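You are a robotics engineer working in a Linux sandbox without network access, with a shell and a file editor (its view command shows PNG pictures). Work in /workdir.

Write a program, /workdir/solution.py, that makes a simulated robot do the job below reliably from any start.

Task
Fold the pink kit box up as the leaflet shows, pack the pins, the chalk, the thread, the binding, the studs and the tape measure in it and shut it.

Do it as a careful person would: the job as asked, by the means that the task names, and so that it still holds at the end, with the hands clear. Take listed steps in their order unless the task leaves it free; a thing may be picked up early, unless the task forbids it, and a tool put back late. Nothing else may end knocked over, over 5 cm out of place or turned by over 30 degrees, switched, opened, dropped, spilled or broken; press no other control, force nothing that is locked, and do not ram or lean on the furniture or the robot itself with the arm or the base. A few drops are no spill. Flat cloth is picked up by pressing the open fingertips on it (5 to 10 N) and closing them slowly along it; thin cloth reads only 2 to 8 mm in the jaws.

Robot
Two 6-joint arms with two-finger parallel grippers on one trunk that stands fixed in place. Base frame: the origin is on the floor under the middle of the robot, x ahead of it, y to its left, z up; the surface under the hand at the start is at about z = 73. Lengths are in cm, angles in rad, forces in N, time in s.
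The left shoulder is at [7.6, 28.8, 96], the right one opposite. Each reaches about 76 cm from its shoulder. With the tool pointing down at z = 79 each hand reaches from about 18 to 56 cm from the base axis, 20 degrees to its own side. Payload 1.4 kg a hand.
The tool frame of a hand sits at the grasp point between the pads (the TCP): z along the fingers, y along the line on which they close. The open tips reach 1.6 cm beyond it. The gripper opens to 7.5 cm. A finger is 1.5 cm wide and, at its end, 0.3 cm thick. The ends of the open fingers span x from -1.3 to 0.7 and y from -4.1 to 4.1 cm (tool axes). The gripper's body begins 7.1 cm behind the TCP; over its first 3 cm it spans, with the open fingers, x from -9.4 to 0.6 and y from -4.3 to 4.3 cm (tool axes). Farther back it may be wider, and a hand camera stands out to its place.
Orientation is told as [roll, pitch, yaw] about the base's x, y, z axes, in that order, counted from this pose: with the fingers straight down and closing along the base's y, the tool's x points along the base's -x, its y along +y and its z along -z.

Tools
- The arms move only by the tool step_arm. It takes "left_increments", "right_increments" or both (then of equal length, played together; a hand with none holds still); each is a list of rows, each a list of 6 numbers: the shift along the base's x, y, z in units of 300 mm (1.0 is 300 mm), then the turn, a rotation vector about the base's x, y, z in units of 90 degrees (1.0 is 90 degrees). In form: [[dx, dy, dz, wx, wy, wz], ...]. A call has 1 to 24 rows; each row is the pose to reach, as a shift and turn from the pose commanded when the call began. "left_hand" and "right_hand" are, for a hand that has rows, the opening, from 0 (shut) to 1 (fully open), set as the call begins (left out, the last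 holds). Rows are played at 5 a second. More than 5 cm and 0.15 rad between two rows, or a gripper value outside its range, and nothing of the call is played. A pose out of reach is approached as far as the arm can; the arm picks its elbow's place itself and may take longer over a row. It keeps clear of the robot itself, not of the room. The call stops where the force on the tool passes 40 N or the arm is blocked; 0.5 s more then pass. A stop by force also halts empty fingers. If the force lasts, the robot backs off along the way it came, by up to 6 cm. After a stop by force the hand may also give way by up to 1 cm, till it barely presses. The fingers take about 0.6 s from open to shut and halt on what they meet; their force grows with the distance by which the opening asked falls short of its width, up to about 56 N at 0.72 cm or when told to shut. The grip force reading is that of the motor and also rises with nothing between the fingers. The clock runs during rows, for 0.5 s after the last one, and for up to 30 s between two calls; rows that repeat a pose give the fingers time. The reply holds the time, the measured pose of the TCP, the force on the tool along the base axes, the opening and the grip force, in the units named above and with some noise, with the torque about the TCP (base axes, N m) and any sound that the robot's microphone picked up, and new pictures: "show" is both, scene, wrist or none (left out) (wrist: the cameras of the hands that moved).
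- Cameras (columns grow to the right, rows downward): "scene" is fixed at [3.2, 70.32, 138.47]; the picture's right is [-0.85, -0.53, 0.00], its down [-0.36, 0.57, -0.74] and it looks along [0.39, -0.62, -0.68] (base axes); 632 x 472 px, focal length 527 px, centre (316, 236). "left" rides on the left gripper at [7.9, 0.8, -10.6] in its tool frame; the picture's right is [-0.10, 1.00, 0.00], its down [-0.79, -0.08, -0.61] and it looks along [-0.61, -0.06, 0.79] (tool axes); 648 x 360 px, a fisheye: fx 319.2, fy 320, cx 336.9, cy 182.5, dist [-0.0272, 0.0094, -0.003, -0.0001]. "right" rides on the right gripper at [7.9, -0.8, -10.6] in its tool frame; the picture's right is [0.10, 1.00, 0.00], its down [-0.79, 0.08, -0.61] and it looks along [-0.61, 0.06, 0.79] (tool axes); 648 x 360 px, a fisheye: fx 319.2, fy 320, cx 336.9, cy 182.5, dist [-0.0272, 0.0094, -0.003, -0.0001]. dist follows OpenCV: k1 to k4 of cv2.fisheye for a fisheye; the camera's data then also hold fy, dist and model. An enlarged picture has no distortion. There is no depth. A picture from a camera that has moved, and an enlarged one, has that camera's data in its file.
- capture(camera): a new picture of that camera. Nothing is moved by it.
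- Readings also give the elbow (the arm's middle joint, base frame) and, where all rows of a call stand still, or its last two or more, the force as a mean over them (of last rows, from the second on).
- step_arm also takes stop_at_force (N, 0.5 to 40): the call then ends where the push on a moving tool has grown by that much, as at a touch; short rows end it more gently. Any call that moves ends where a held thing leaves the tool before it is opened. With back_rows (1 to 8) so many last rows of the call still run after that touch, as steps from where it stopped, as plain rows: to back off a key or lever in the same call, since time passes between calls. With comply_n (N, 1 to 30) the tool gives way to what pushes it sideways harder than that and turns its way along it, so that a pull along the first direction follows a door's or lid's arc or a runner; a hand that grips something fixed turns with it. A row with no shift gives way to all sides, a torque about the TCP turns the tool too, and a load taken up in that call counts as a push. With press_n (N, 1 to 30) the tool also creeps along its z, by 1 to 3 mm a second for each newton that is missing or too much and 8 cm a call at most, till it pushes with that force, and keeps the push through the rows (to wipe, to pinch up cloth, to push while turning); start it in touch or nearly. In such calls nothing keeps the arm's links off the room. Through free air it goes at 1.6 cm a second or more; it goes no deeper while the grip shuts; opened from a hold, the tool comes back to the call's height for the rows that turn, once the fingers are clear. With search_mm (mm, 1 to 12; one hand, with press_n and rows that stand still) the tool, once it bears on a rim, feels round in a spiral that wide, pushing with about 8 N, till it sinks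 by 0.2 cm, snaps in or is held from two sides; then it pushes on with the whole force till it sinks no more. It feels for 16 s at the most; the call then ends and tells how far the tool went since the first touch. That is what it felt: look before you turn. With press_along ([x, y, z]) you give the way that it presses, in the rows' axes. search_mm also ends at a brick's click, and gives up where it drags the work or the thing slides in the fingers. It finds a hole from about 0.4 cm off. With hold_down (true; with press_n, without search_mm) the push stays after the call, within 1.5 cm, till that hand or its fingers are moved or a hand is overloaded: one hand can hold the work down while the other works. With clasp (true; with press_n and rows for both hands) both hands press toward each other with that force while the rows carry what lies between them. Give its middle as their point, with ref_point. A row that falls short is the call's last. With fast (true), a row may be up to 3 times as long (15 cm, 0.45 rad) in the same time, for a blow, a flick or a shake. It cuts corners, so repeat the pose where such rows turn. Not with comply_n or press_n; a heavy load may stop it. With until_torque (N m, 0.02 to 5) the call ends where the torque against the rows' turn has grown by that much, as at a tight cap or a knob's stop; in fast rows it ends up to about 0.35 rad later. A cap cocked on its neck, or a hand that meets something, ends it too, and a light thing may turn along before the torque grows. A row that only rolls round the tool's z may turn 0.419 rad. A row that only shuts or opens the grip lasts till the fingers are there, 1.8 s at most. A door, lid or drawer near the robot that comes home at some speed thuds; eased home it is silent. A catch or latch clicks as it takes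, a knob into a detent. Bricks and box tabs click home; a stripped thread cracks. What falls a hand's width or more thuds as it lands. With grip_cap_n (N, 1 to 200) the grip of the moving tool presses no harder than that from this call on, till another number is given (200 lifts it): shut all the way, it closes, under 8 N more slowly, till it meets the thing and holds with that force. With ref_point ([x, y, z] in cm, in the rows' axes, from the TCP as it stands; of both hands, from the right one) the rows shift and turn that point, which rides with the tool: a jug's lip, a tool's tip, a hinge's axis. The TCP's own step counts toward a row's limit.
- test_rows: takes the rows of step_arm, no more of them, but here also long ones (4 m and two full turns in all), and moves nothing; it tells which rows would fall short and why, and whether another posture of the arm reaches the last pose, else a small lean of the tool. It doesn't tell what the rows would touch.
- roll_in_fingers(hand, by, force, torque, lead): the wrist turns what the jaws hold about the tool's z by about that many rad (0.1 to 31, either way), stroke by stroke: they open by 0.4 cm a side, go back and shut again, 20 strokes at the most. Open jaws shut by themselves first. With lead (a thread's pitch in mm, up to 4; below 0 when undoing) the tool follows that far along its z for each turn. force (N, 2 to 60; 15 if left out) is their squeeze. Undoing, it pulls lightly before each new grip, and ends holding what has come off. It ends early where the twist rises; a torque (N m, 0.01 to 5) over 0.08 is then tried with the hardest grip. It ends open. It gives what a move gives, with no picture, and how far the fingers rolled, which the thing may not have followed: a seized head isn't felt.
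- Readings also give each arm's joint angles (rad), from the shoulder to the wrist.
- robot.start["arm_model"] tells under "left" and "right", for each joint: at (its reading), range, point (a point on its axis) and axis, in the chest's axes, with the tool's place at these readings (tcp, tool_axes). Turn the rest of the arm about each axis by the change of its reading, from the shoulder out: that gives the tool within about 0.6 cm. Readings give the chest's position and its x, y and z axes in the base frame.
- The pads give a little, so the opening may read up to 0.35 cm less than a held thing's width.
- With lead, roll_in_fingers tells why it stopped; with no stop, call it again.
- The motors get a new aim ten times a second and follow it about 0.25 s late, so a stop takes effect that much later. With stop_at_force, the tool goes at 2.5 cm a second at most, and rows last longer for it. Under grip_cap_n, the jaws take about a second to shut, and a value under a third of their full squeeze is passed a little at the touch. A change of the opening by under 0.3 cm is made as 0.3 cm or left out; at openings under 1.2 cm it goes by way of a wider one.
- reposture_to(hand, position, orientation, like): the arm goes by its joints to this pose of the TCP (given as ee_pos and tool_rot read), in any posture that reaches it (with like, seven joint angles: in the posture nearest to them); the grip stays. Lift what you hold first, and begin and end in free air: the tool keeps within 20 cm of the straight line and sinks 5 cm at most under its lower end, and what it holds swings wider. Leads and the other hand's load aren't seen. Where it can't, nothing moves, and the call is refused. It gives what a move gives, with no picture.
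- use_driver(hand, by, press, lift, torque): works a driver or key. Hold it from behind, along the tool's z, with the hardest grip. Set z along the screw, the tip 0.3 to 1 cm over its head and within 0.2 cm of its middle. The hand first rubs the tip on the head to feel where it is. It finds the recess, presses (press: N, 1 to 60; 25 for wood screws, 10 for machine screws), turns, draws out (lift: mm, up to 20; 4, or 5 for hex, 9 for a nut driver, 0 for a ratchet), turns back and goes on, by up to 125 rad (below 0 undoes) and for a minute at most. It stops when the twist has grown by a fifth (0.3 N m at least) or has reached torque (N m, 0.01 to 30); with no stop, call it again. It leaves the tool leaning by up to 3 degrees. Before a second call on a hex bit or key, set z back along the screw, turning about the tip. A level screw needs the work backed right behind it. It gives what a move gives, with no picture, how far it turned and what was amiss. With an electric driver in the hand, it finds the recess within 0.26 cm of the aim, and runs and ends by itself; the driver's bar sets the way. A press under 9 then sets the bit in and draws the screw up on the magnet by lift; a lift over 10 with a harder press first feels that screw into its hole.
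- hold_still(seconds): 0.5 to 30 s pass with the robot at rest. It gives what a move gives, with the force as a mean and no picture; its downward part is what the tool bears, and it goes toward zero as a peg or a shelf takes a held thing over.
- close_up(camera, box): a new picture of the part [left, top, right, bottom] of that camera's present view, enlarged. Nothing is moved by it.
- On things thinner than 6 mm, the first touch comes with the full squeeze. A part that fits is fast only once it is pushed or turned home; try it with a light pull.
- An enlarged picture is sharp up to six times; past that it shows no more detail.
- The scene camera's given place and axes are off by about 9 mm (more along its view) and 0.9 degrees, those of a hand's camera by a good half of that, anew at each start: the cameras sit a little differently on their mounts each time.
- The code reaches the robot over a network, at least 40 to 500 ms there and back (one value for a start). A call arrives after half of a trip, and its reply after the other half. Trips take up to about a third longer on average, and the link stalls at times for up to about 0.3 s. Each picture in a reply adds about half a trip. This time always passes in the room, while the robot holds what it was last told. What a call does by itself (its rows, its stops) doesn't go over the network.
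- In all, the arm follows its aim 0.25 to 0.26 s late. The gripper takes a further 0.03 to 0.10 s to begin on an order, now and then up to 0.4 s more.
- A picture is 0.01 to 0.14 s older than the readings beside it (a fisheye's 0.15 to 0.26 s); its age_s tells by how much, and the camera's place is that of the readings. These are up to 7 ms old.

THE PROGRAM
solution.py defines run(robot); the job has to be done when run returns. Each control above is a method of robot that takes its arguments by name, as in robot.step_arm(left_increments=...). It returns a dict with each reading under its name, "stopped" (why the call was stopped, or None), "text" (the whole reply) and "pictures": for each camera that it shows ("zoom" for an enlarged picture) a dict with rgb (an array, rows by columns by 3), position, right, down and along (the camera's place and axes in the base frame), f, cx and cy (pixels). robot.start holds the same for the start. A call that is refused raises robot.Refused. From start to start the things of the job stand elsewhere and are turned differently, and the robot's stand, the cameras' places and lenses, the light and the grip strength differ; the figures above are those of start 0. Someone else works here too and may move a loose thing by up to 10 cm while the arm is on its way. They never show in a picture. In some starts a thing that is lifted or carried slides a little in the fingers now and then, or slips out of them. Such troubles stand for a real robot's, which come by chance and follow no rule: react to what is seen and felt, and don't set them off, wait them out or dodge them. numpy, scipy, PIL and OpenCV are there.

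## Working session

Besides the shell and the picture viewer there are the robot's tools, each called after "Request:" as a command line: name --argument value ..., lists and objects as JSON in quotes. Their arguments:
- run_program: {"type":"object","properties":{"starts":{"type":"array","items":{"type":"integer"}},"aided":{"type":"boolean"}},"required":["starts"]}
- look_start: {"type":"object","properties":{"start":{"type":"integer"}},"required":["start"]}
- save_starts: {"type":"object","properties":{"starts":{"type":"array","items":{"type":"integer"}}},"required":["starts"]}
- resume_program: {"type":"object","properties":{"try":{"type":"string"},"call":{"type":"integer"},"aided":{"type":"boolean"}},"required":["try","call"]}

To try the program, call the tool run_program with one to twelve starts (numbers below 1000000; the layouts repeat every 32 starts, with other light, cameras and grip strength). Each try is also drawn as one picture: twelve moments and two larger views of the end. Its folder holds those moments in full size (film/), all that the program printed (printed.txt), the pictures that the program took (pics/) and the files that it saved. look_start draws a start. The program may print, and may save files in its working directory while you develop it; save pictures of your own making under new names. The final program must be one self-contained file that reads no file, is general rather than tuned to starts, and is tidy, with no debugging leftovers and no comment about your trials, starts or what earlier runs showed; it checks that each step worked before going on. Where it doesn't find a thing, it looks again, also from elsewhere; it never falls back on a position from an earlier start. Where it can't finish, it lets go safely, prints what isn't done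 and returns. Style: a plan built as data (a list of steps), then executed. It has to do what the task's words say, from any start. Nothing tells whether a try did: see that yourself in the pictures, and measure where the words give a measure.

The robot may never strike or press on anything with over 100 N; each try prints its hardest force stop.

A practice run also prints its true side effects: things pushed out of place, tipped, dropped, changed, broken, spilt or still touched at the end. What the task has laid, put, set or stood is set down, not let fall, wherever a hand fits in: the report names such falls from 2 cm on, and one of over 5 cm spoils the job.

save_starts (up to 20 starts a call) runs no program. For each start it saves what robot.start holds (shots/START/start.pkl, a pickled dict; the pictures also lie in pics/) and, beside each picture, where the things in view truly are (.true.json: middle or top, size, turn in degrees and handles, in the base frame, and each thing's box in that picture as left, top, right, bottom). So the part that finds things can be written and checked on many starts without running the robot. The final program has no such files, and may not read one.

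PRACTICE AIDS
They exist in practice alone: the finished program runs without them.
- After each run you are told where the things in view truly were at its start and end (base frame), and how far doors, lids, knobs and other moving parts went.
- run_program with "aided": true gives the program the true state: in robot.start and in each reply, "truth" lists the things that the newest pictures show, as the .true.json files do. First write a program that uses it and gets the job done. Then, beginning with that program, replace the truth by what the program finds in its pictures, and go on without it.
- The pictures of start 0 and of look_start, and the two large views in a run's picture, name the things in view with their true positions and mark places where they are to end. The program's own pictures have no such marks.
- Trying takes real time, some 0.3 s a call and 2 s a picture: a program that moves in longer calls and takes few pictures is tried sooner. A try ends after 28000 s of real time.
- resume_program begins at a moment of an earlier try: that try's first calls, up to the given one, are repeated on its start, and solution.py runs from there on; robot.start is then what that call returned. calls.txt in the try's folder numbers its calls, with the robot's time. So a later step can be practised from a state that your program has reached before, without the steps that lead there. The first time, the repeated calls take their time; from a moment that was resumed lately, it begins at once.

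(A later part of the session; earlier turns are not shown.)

```bash
cd /workdir; ls -la . src dev; wc -l src/*.py
```

```text
.:
total 84
drwxr-xr-x  8 agent agent  4096 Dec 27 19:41 .
drwxr-xr-x 22 root  root   4096 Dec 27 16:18 ..
drwxr-xr-x  2 agent agent  4096 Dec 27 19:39 dev
-rw-r--r--  1 agent agent  1966 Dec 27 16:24 geo.py
-rw-r--r--  1 agent agent   925 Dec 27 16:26 ortho.py
drwxr-xr-x  2 agent agent  4096 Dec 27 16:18 pics
drwxr-xr-x 65 agent agent  4096 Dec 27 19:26 runs
drwxr-xr-x 34 agent agent  4096 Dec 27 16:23 shots
-rw-r--r--  1 agent agent 30993 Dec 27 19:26 solution.py
drwxr-xr-x  2 agent agent  4096 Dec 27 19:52 src
drwxr-xr-x  3 agent agent  4096 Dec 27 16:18 start0

dev:
total 4896
drwxr-xr-x 2 agent agent    4096 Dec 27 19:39 .
drwxr-xr-x 8 agent agent    4096 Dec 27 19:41 ..
-rw-r--r-- 1 agent agent    1951 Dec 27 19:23 _e.py
-rw-r--r-- 1 agent agent 4741760 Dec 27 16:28 blank.npy
-rw-r--r-- 1 agent agent    1431 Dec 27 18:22 dry.py
-rw-r--r-- 1 agent agent     702 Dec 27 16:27 e1.py
-rw-r--r-- 1 agent agent     954 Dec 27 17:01 e10.py
-rw-r--r-- 1 agent agent     213 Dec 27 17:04 e11.py
-rw-r--r-- 1 agent agent     785 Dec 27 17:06 e12.py
-rw-r--r-- 1 agent agent     674 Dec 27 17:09 e13.py
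-rw-r--r-- 1 agent agent     421 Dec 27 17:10 e14.py
-rw-r--r-- 1 agent agent     377 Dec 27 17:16 e15.py
-rw-r--r-- 1 agent agent     852 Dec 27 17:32 e16.py
-rw-r--r-- 1 agent agent     828 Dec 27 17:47 e17.py
-rw-r--r-- 1 agent agent     641 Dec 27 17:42 e18.py
-rw-r--r-- 1 agent agent    2029 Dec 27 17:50 e19.py
-rw-r--r-- 1 agent agent     927 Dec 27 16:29 e2.py
-rw-r--r-- 1 agent agent     243 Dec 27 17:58 e20.py
-rw-r--r-- 1 agent agent     416 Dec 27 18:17 e21.py
-rw-r--r-- 1 agent agent    1007 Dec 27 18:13 e22.py
-rw-r--r-- 1 agent agent     262 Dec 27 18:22 e23.py
-rw-r--r-- 1 agent agent     362 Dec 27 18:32 e24.py
-rw-r--r-- 1 agent agent     386 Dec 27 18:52 e25.py
-rw-r--r-- 1 agent agent     425 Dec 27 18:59 e26.py
-rw-r--r-- 1 agent agent     731 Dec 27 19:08 e27.py
-rw-r--r-- 1 agent agent     170 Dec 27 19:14 e28.py
-rw-r--r-- 1 agent agent    1098 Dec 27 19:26 e29.py
-rw-r--r-- 1 agent agent     846 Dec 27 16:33 e3.py
-rw-r--r-- 1 agent agent     489 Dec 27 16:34 e4.py
-rw-r--r-- 1 agent agent    1022 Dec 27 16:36 e5.py
-rw-r--r-- 1 agent agent     640 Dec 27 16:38 e6.py
-rw-r--r-- 1 agent agent     853 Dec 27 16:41 e7.py
-rw-r--r-- 1 agent agent     432 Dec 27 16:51 e8.py
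-rw-r--r-- 1 agent agent     228 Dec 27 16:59 e9.py
-rw-r--r-- 1 agent agent    6435 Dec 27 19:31 eye.py
-rwxr-xr-x 1 agent agent     310 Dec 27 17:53 go.sh
-rw-r--r-- 1 agent agent   29895 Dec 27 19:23 lib.py
-rw-r--r-- 1 agent agent   14611 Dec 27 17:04 lib_old.py
-rwxr-xr-x 1 agent agent      62 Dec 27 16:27 mk.sh
-rw-r--r-- 1 agent agent     643 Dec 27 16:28 r1.py
-rw-r--r-- 1 agent agent     919 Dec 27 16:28 r2.py
-rw-r--r-- 1 agent agent    1870 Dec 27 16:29 r3.py
-rw-r--r-- 1 agent agent     620 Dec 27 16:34 r4.py
-rw-r--r-- 1 agent agent    1335 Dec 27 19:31 r5.py
-rw-r--r-- 1 agent agent    2323 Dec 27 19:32 r6.py
-rw-r--r-- 1 agent agent    1160 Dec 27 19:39 r7.py
-rw-r--r-- 1 agent agent     762 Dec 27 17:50 res.py
-rw-r--r-- 1 agent agent     416 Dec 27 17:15 t1.py
-rw-r--r-- 1 agent agent     708 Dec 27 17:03 t2.py
-rw-r--r-- 1 agent agent    1442 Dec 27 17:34 t3.py
-rw-r--r-- 1 agent agent    1645 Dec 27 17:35 t4.py
-rw-r--r-- 1 agent agent    2006 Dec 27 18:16 t5.py
-rw-r--r-- 1 agent agent     768 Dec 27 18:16 t6.py
-rw-r--r-- 1 agent agent     354 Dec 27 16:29 t_ik.py
-rw-r--r-- 1 agent agent     764 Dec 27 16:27 tile.py
-rw-r--r-- 1 agent agent    1519 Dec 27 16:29 vis.py

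src:
total 108
drwxr-xr-x 2 agent agent  4096 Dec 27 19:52 .
drwxr-xr-x 8 agent agent  4096 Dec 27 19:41 ..
-rw-r--r-- 1 agent agent  8492 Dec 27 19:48 a_base.py
-rw-r--r-- 1 agent agent  5050 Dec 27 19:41 b_box.py
-rw-r--r-- 1 agent agent  5624 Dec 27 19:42 c_eye.py
-rw-r--r-- 1 agent agent  8213 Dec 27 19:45 d_belief.py
-rw-r--r-- 1 agent agent  7216 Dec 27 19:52 e_room.py
-rw-r--r-- 1 agent agent 11011 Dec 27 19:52 f_rig.py
-rw-r--r-- 1 agent agent  9797 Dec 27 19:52 g_site.py
-rw-r--r-- 1 agent agent  1635 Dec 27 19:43 t_cal.py
-rw-r--r-- 1 agent agent  3551 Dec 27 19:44 t_cal2.py
-rw-r--r-- 1 agent agent   846 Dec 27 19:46 t_col.py
-rw-r--r-- 1 agent agent  2651 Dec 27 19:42 t_fing.py
-rw-r--r-- 1 agent agent  1082 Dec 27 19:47 t_itc.py
-rw-r--r-- 1 agent agent  1009 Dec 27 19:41 t_kin.py
-rw-r--r-- 1 agent agent  2427 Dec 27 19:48 t_room.py
  210 src/a_base.py
  112 src/b_box.py
  109 src/c_eye.py
  169 src/d_belief.py
  142 src/e_room.py
  223 src/f_rig.py
  192 src/g_site.py
   18 src/t_cal.py
   44 src/t_cal2.py
   12 src/t_col.py
   40 src/t_fing.py
   16 src/t_itc.py
   11 src/t_kin.py
   28 src/t_room.py
 1326 total
```

```bash
cd /workdir; cat src/a_base.py src/b_box.py
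```

```text
"""Fold the pink kit box, pack the six things into it and shut it.

Lengths are in cm, forces in N, and angles in degrees except for the arms' joints.
A pose is a 4 x 4 matrix; most functions also take stacks of them.
"""
import re
from dataclasses import dataclass, field, replace
from functools import lru_cache
from itertools import product

import cv2
import numpy as np
from scipy import ndimage, sparse
from scipy.optimize import least_squares
from scipy.sparse.csgraph import dijkstra
from scipy.spatial.transform import Rotation

TABLE = 73.0
HANDS = ('left', 'right')
SIGN = {'left': 1, 'right': -1}
OTHER = {'left': 'right', 'right': 'left'}
X, Y, UP = np.eye(3)


class Trouble(Exception):
    """A step went wrong and has to be looked at again."""


# ---------------------------------------------------------------- geometry

def dot(a, b):
    return (a * b).sum(-1)


def norm(v):
    return np.linalg.norm(v, axis=-1)


def unit(v):
    return v / (norm(v)[..., None] + 1e-12)


def polar(angle):
    return np.stack([np.cos(np.radians(angle)), np.sin(np.radians(angle))], -1)


def wrap(angle):
    return (angle + 180) % 360 - 180


def turned(rotvec):
    return Rotation.from_rotvec(rotvec).as_matrix()


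def rot(axis, angle):
    return turned(np.radians(angle) * np.asarray(axis, float))


def pose(place, axes):
    place, axes = np.asarray(place, float), np.asarray(axes, float)
    result = np.zeros(np.broadcast_shapes(place.shape[:-1], axes.shape[:-2]) + (4, 4))
    result[..., :3, :3], result[..., :3, 3], result[..., 3, 3] = axes, place, 1
    return result


def axes_of(z, x):
    """Axes with the given z, and with x as near as it can be to the given one."""
    z = unit(np.asarray(z, float))
    x = unit(x - z * dot(x, z)[..., None])
    return np.stack([x, np.cross(z, x), z], -1)


def lying(spot):
    """The pose of something that lies on the table at (x, y, yaw)."""
    spot = np.asarray(spot, float)
    (c, s), zero = np.moveaxis(polar(spot[..., 2]), -1, 0), 0 * spot[..., 0]
    return pose(np.stack([spot[..., 0], spot[..., 1], zero + TABLE], -1),
                axes_of(np.stack([zero, zero, zero + 1], -1), np.stack([c, s, zero], -1)))


def carried(T, points):
    """Points given in the frame T, in the outer frame."""
    return np.asarray(points, float) @ np.swapaxes(T[..., :3, :3], -1, -2) + T[..., None, :3, 3]


def twisted(T, twist):
    """The pose T shifted by twist[:3] and turned about its own origin by twist[3:]."""
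    return pose(T[..., :3, 3] + twist[..., :3], turned(twist[..., 3:]) @ T[..., :3, :3])


def twist_to(start, end):
    turn = end[..., :3, :3] @ np.swapaxes(start[..., :3, :3], -1, -2)
    return np.concatenate([end[..., :3, 3] - start[..., :3, 3], Rotation.from_matrix(turn).as_rotvec()], -1)


# ---------------------------------------------------------------- the arms

SHOULDER = {hand: np.array([6.0, 30.0 * SIGN[hand], 96.0]) for hand in HANDS}
NECK, UPPER, FORE, WRIST, HAND, CRANK = 2.0, 26.4, 25.22, 7.4, 16.65, 4.35
ELBOW_BEND = 0.24
TIP = 1.6
JAWS = 7.5
LIMITS = np.array([[-2.58, 3.02], [-1.536, 2.059], [0.36, 3.054], [-1.536, 1.536], [0.035, 3.107], [-2.059, 2.059]]).T
STIFFNESS = np.array([8000, 8000, 8000, 1000, 1000, 1000.0])
FRICTION = np.radians([0.13, 0.33, 0.3, 0.25, 0.2, 0.28])
LINK_MASS = np.array([1.47, 0.98, 0.47, 0.4, 0.75])
MAX_LEAN = 8.3
FINGERS_DOWN = np.diag([-1.0, 1.0, -1.0])

# Balls (x, y, z, radius) in the tool frame that wrap the open gripper, its wrist and its camera.
BALLS = np.array([(x, s * y, z, r) for s in (1, -1) for x, y, z, r in (
    (0, 4, 0.4, 1.6), (-1, 4, -3, 2.5), (-0.8, 4.7, -5.9, 2.8), (-4.6, 4.4, -4.8, 2.7), (-7.9, 4.95, -6.65, 2.5))]
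    + [(-CRANK, 0, -9, 4.5), (-CRANK, 0, -13, 3.3), (-CRANK, 0, -HAND, 3.4),
       (8.6, 0.8, -12.4, 2.2), (4.8, 0, -12.4, 1.7), (1, 0, -13, 1.8)])
BEAM_MIDDLE, BEAM_HALF = np.array([0, 0, 82.8]), np.array([15.4, 43, 3])


def joints(hand, T):
    """The joint angles that put the tool at T; out of reach, the elbow's lies beyond its limit."""
    x, z = T[..., :3, 0], T[..., :3, 2]
    wrist = T[..., :3, 3] - HAND * z - CRANK * x - SHOULDER[hand]
    ahead = unit(wrist * (1, 1, 0))
    across = np.cross(UP, ahead)
    sideways = dot(z, across)
    link = unit(z - across * sideways[..., None])
    end = wrist - WRIST * link
    out, up = dot(end, ahead) - NECK, end[..., 2]
    span = np.hypot(out, up) + 1e-9
    upper = np.arctan2(up, out) + np.arccos(np.clip((UPPER ** 2 + span ** 2 - FORE ** 2) / (2 * UPPER * span), -1, 1))
    fore = np.arctan2(up - UPPER * np.sin(upper), out - UPPER * np.cos(upper))
    pitch = np.arctan2(link[..., 2], dot(link, ahead))
    pitch = np.where(pitch > 1.6, pitch - 2 * np.pi, pitch)
    x0 = np.cross(across, link)
    return np.stack([-SIGN[hand] * np.arctan2(ahead[..., 1], ahead[..., 0]), np.pi / 2 - upper,
                     ELBOW_BEND + upper - fore, fore - pitch - ELBOW_BEND,
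                     np.pi / 2 + SIGN[hand] * np.arcsin(np.clip(sideways, -1, 1)),
                     -SIGN[hand] * np.arctan2(dot(x, np.cross(z, x0)), dot(x, x0))], -1)


def chain(hand, q):
    """The tool's pose, and a point and the axis of each joint, at the joint angles q."""
    s, q = SIGN[hand], np.moveaxis(q, -1, 0)[..., None]
    ahead = X * np.cos(q[0]) - s * Y * np.sin(q[0])
    across = np.cross(UP, ahead)
    pitches = np.pi / 2 - np.cumsum([q[1], q[2] - ELBOW_BEND, q[3] + ELBOW_BEND], 0)
    upper, fore, link = ahead * np.cos(pitches) + UP * np.sin(pitches)
    points = SHOULDER[hand] + np.cumsum([0 * ahead, NECK * ahead, UPPER * upper, FORE * fore, WRIST * link, 0 * ahead], 0)
    z = link * np.sin(q[4]) - s * across * np.cos(q[4])
    x0 = np.cross(across, link)
    x = x0 * np.cos(q[5]) - s * np.cross(z, x0) * np.sin(q[5])
    axes = [0 * ahead - s * UP, across, across, across, -s * x0, -s * z]
    return pose(points[5] + HAND * z + CRANK * x, axes_of(z, x)), np.stack(list(points), -2), np.stack(axes, -2)


def leaned(hand, q, point, force):
    """The joint angles to command so that the soft arm, held at q, presses with this force at this point."""
    T, points, axes = chain(hand, q)
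    give = dot(np.cross(axes, point[..., None, :] - points), force[..., None, :]) / STIFFNESS
    shift = norm(chain(hand, q + give)[0][..., :3, 3] - T[..., :3, 3])
    return q + give * np.minimum(1, MAX_LEAN / (shift + 1e-9))[..., None]


def balls(hand, T):
    return carried(T, BALLS[:, :3] * (1, SIGN[hand], 1))


def box_distance(offsets):
    return norm(np.maximum(offsets, 0)) + np.minimum(offsets.max(-1), 0)


def trunk_gap(hand, T):
    """The gap between the gripper and the robot's beam and shoulders."""
    at = balls(hand, T)
    beam = box_distance(abs(at - BEAM_MIDDLE) - BEAM_HALF)
    shoulder = box_distance(np.stack([np.hypot(at[..., 0] - 7, abs(at[..., 1]) - 30) - 5.8, abs(at[..., 2] - 96) - 10], -1))
    return (np.minimum(beam, shoulder) - BALLS[:, 3]).min(-1)


def joint_room(q):
    return np.minimum(q - LIMITS[0], LIMITS[1] - q).min(-1)


ARM_RADII = np.r_[BALLS[:, 3], np.full(14, 3.6)]


def arm_balls(hand, T):
    """The middles of the balls that wrap the whole arm; their sizes are ARM_RADII."""
    points = chain(hand, joints(hand, T))[1]
    stops = np.r_[np.linspace(1.1, 1.85, 6), np.linspace(2, 3, 7), 3.5]
    return np.concatenate([balls(hand, T), np.maximum(0, 1 - abs(stops[:, None] - np.arange(6))) @ points], -2)


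def arms_gap(hand, T, other_T):
    """The gap between one arm with its tool at T and the other with its tool at other_T."""
    own, other = arm_balls(hand, T), arm_balls(OTHER[hand], other_T)
    return (norm(own[..., None, :] - other[..., None, :, :]) - ARM_RADII[:, None] - ARM_RADII).min((-1, -2))


@lru_cache
def gripper_skin(width):
    """Points (x, y, z, radius) on the gripper, opened this wide, from 2.5 cm above its tips on."""
    skin = []
    for height in (3, 4, 5, 5.8, 6.65, 7.8):
        back = np.interp(height, (1.05, 3.25, 5.2, 6.2, 6.65), (-1.35, -3.35, -5.35, -7.35, -9.4))
        skin += [(x, s * (width / 2 + y), TIP - height, 0) for x in np.linspace(back, 0.6, int((0.6 - back) / 1.6) + 2)
                 for s in (1, -1) for y in (0, 0.25 + 0.344 * min(height, 6.7))]
    skin += [(x, y, TIP - h, 0) for x in np.linspace(-9.4, 0.6, 7) for y in np.linspace(-4.4, 4.4, 5) for h in (8.4, 10.3)]
    skin += [(-CRANK, 0, TIP - h, 3) for h in (13, 16, 19, 22)] + [(x, 0, -12.2, 1) for x in (0, 1.5, 3, 4.5, 6)]
    return np.array(skin + [(8.3, 0, -12, 2.6)])


# ---------------------------------------------------------------- the box

CARD = 0.3
HALF_LENGTH, HALF_WIDTH, WALL, LID = 10.65, 8.16, 4.82, 15.24


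@dataclass(frozen=True)
class Panel:
    """A panel of the flat blank. Its frame has the floor's middle as origin and y toward the lid."""
    parent: str
    hinge: tuple
    outward: tuple
    outline: tuple


def cut_blank():
    def both(*half):
        return half + tuple((-x, y) for x, y in half[::-1])

    blank = {
        'floor': Panel('', (0, 0), (0, 0), both((10.65, -8.16), (10.65, 8.16))),
        'front wall': Panel('floor', (0, -8.16), (0, -1), both((10.75, -12.98), (10.75, -8.16))),
        'wall top': Panel('front wall', (0, -12.98), (0, -1), both((10.35, -13.64), (10.35, -12.98))),
        'inner wall': Panel('wall top', (0, -13.64), (0, -1), both((10.15, -18.26), (10.35, -13.64))),
        'back wall': Panel('floor', (0, 8.16), (0, 1), both((10.68, 8.16), (10.68, 12.98))),
        'lid': Panel('back wall', (0, 12.98), (0, 1), both((10.2, 12.98), (10.2, 28.22))),
        'lid flap': Panel('lid', (0, 28.22), (0, 1), both((9.72, 28.22), (8.58, 32.14)))}
    for s, side in ((-1, 'left '), (1, 'right ')):
        for name, parent, hinge, outward, outline in (
                ('side', 'floor', (10.65, 0), (1, 0), ((10.65, -7.82), (15.47, -7.82), (15.47, 7.82), (10.65, 7.82))),
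                ('front ear', side + 'side', (13.1, -7.82), (0, -1),
                 ((10.93, -7.82), (10.93, -13.8), (14.35, -13.8), (15.29, -11.75), (15.29, -7.82))),
                ('back ear', side + 'side', (13.1, 7.82), (0, 1),
                 ((10.93, 7.82), (15.28, 7.82), (15.28, 11.35), (14.28, 13.33), (10.93, 13.33))),
                ('wing', 'lid', (10.2, 22), (1, 0), ((10.2, 13.4), (11.79, 14.12), (12.61, 15.04), (13.41, 16.27),
                                                     (14.22, 17.96), (14.22, 25.95), (10.2, 27.53)))):
            blank[side + name] = Panel(parent, (s * hinge[0], hinge[1]), (s * outward[0], outward[1]),
                                       tuple((s * x, y) for x, y in outline[::s]))
    return blank


BLANK = cut_blank()
PANELS = list(BLANK)
CREASES = PANELS[1:]


def rides_on(panel, crease):
    return bool(panel) and (panel == crease or rides_on(BLANK[panel].parent, crease))


RIDES = np.array([[rides_on(panel, crease) for crease in CREASES] for panel in PANELS])


def solid(name):
    """A panel's faces (normal, offset, whether it is a bare cut) and points with directions along its rims."""
    creases = [p for n, p in BLANK.items() if p.parent and name in (n, p.parent)]
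    faces, rims = [(*UP, CARD / 2, 0), (*-UP, CARD / 2, 0)], []
    corners = np.array(BLANK[name].outline)
    for a, b in zip(corners, np.roll(corners, -1, 0)):
        along, count = unit(b - a), int(norm(b - a) / 0.6)
        normal = np.array([along[1], -along[0]])
        cut = all(abs((a - p.hinge) @ p.outward) + abs((b - p.hinge) @ p.outward) > 0.01 for p in creases)
        faces.append((*normal, 0, normal @ a, cut))
        rims += [(PANELS.index(name), *a + (b - a) * (k + 0.5) / count, z, *along, 0)
                 for k in range(count) for z in (CARD / 2, -CARD / 2)]
    return np.array(faces), np.array(rims)


FACES = [solid(name)[0] for name in PANELS]
RIMS = np.concatenate([solid(name)[1] for name in PANELS])
RIM_PANEL = RIMS[:, 0].astype(int)


def fold(angles):
    """The pose of each panel in the box's frame, whose origin is on the table."""
    frames = {'floor': pose(UP * CARD / 2, np.eye(3))}
    for name, angle in zip(CREASES, angles):
        panel = BLANK[name]
        turn, hinge = rot(np.cross((*panel.outward, 0), UP), angle), np.array((*panel.hinge, 0))
        frames[name] = frames[panel.parent] @ pose(hinge - turn @ hinge, turn)
    return np.array(list(frames.values()))


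def rim_points(frames, chosen=slice(None)):
    T = frames[RIM_PANEL[chosen]]
    return dot(T[:, :3, :3], RIMS[chosen, None, 1:4]) + T[:, :3, 3]


def hits_pink(frames, origin, rays):
    """Whether each ray first meets a printed face of the card, rather than a cut edge or nothing."""
    depth, pink = np.full(len(rays), np.inf), np.zeros(len(rays), bool)
    for T, faces in zip(frames, FACES):
        normals = faces[:, :3] @ T[:3, :3].T
        rate = rays @ normals.T + 1e-12
        reach = (faces[:, 3] - normals @ (origin - T[:3, 3])) / rate
        entries = np.where(rate < 0, reach, -np.inf)
        near = entries.max(1)
        hit = (near < np.where(rate < 0, np.inf, reach).min(1)) & (near > 0) & (near < depth)
        depth[hit], pink[hit] = near[hit], faces[entries[hit].argmax(1), 4] == 0
    return pink


def card_gap(frames, points):
    """How far points are from the nearest panel."""
    gaps = []
    for T, name in zip(frames, PANELS):
        low, high = np.min(BLANK[name].outline, 0), np.max(BLANK[name].outline, 0)
        local = (points - T[:3, 3]) @ T[:3, :3]
        gaps.append(box_distance(abs(local - (*(low + high) / 2, 0)) - (*(high - low) / 2, CARD / 2)))
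    return np.min(gaps, 0)
```

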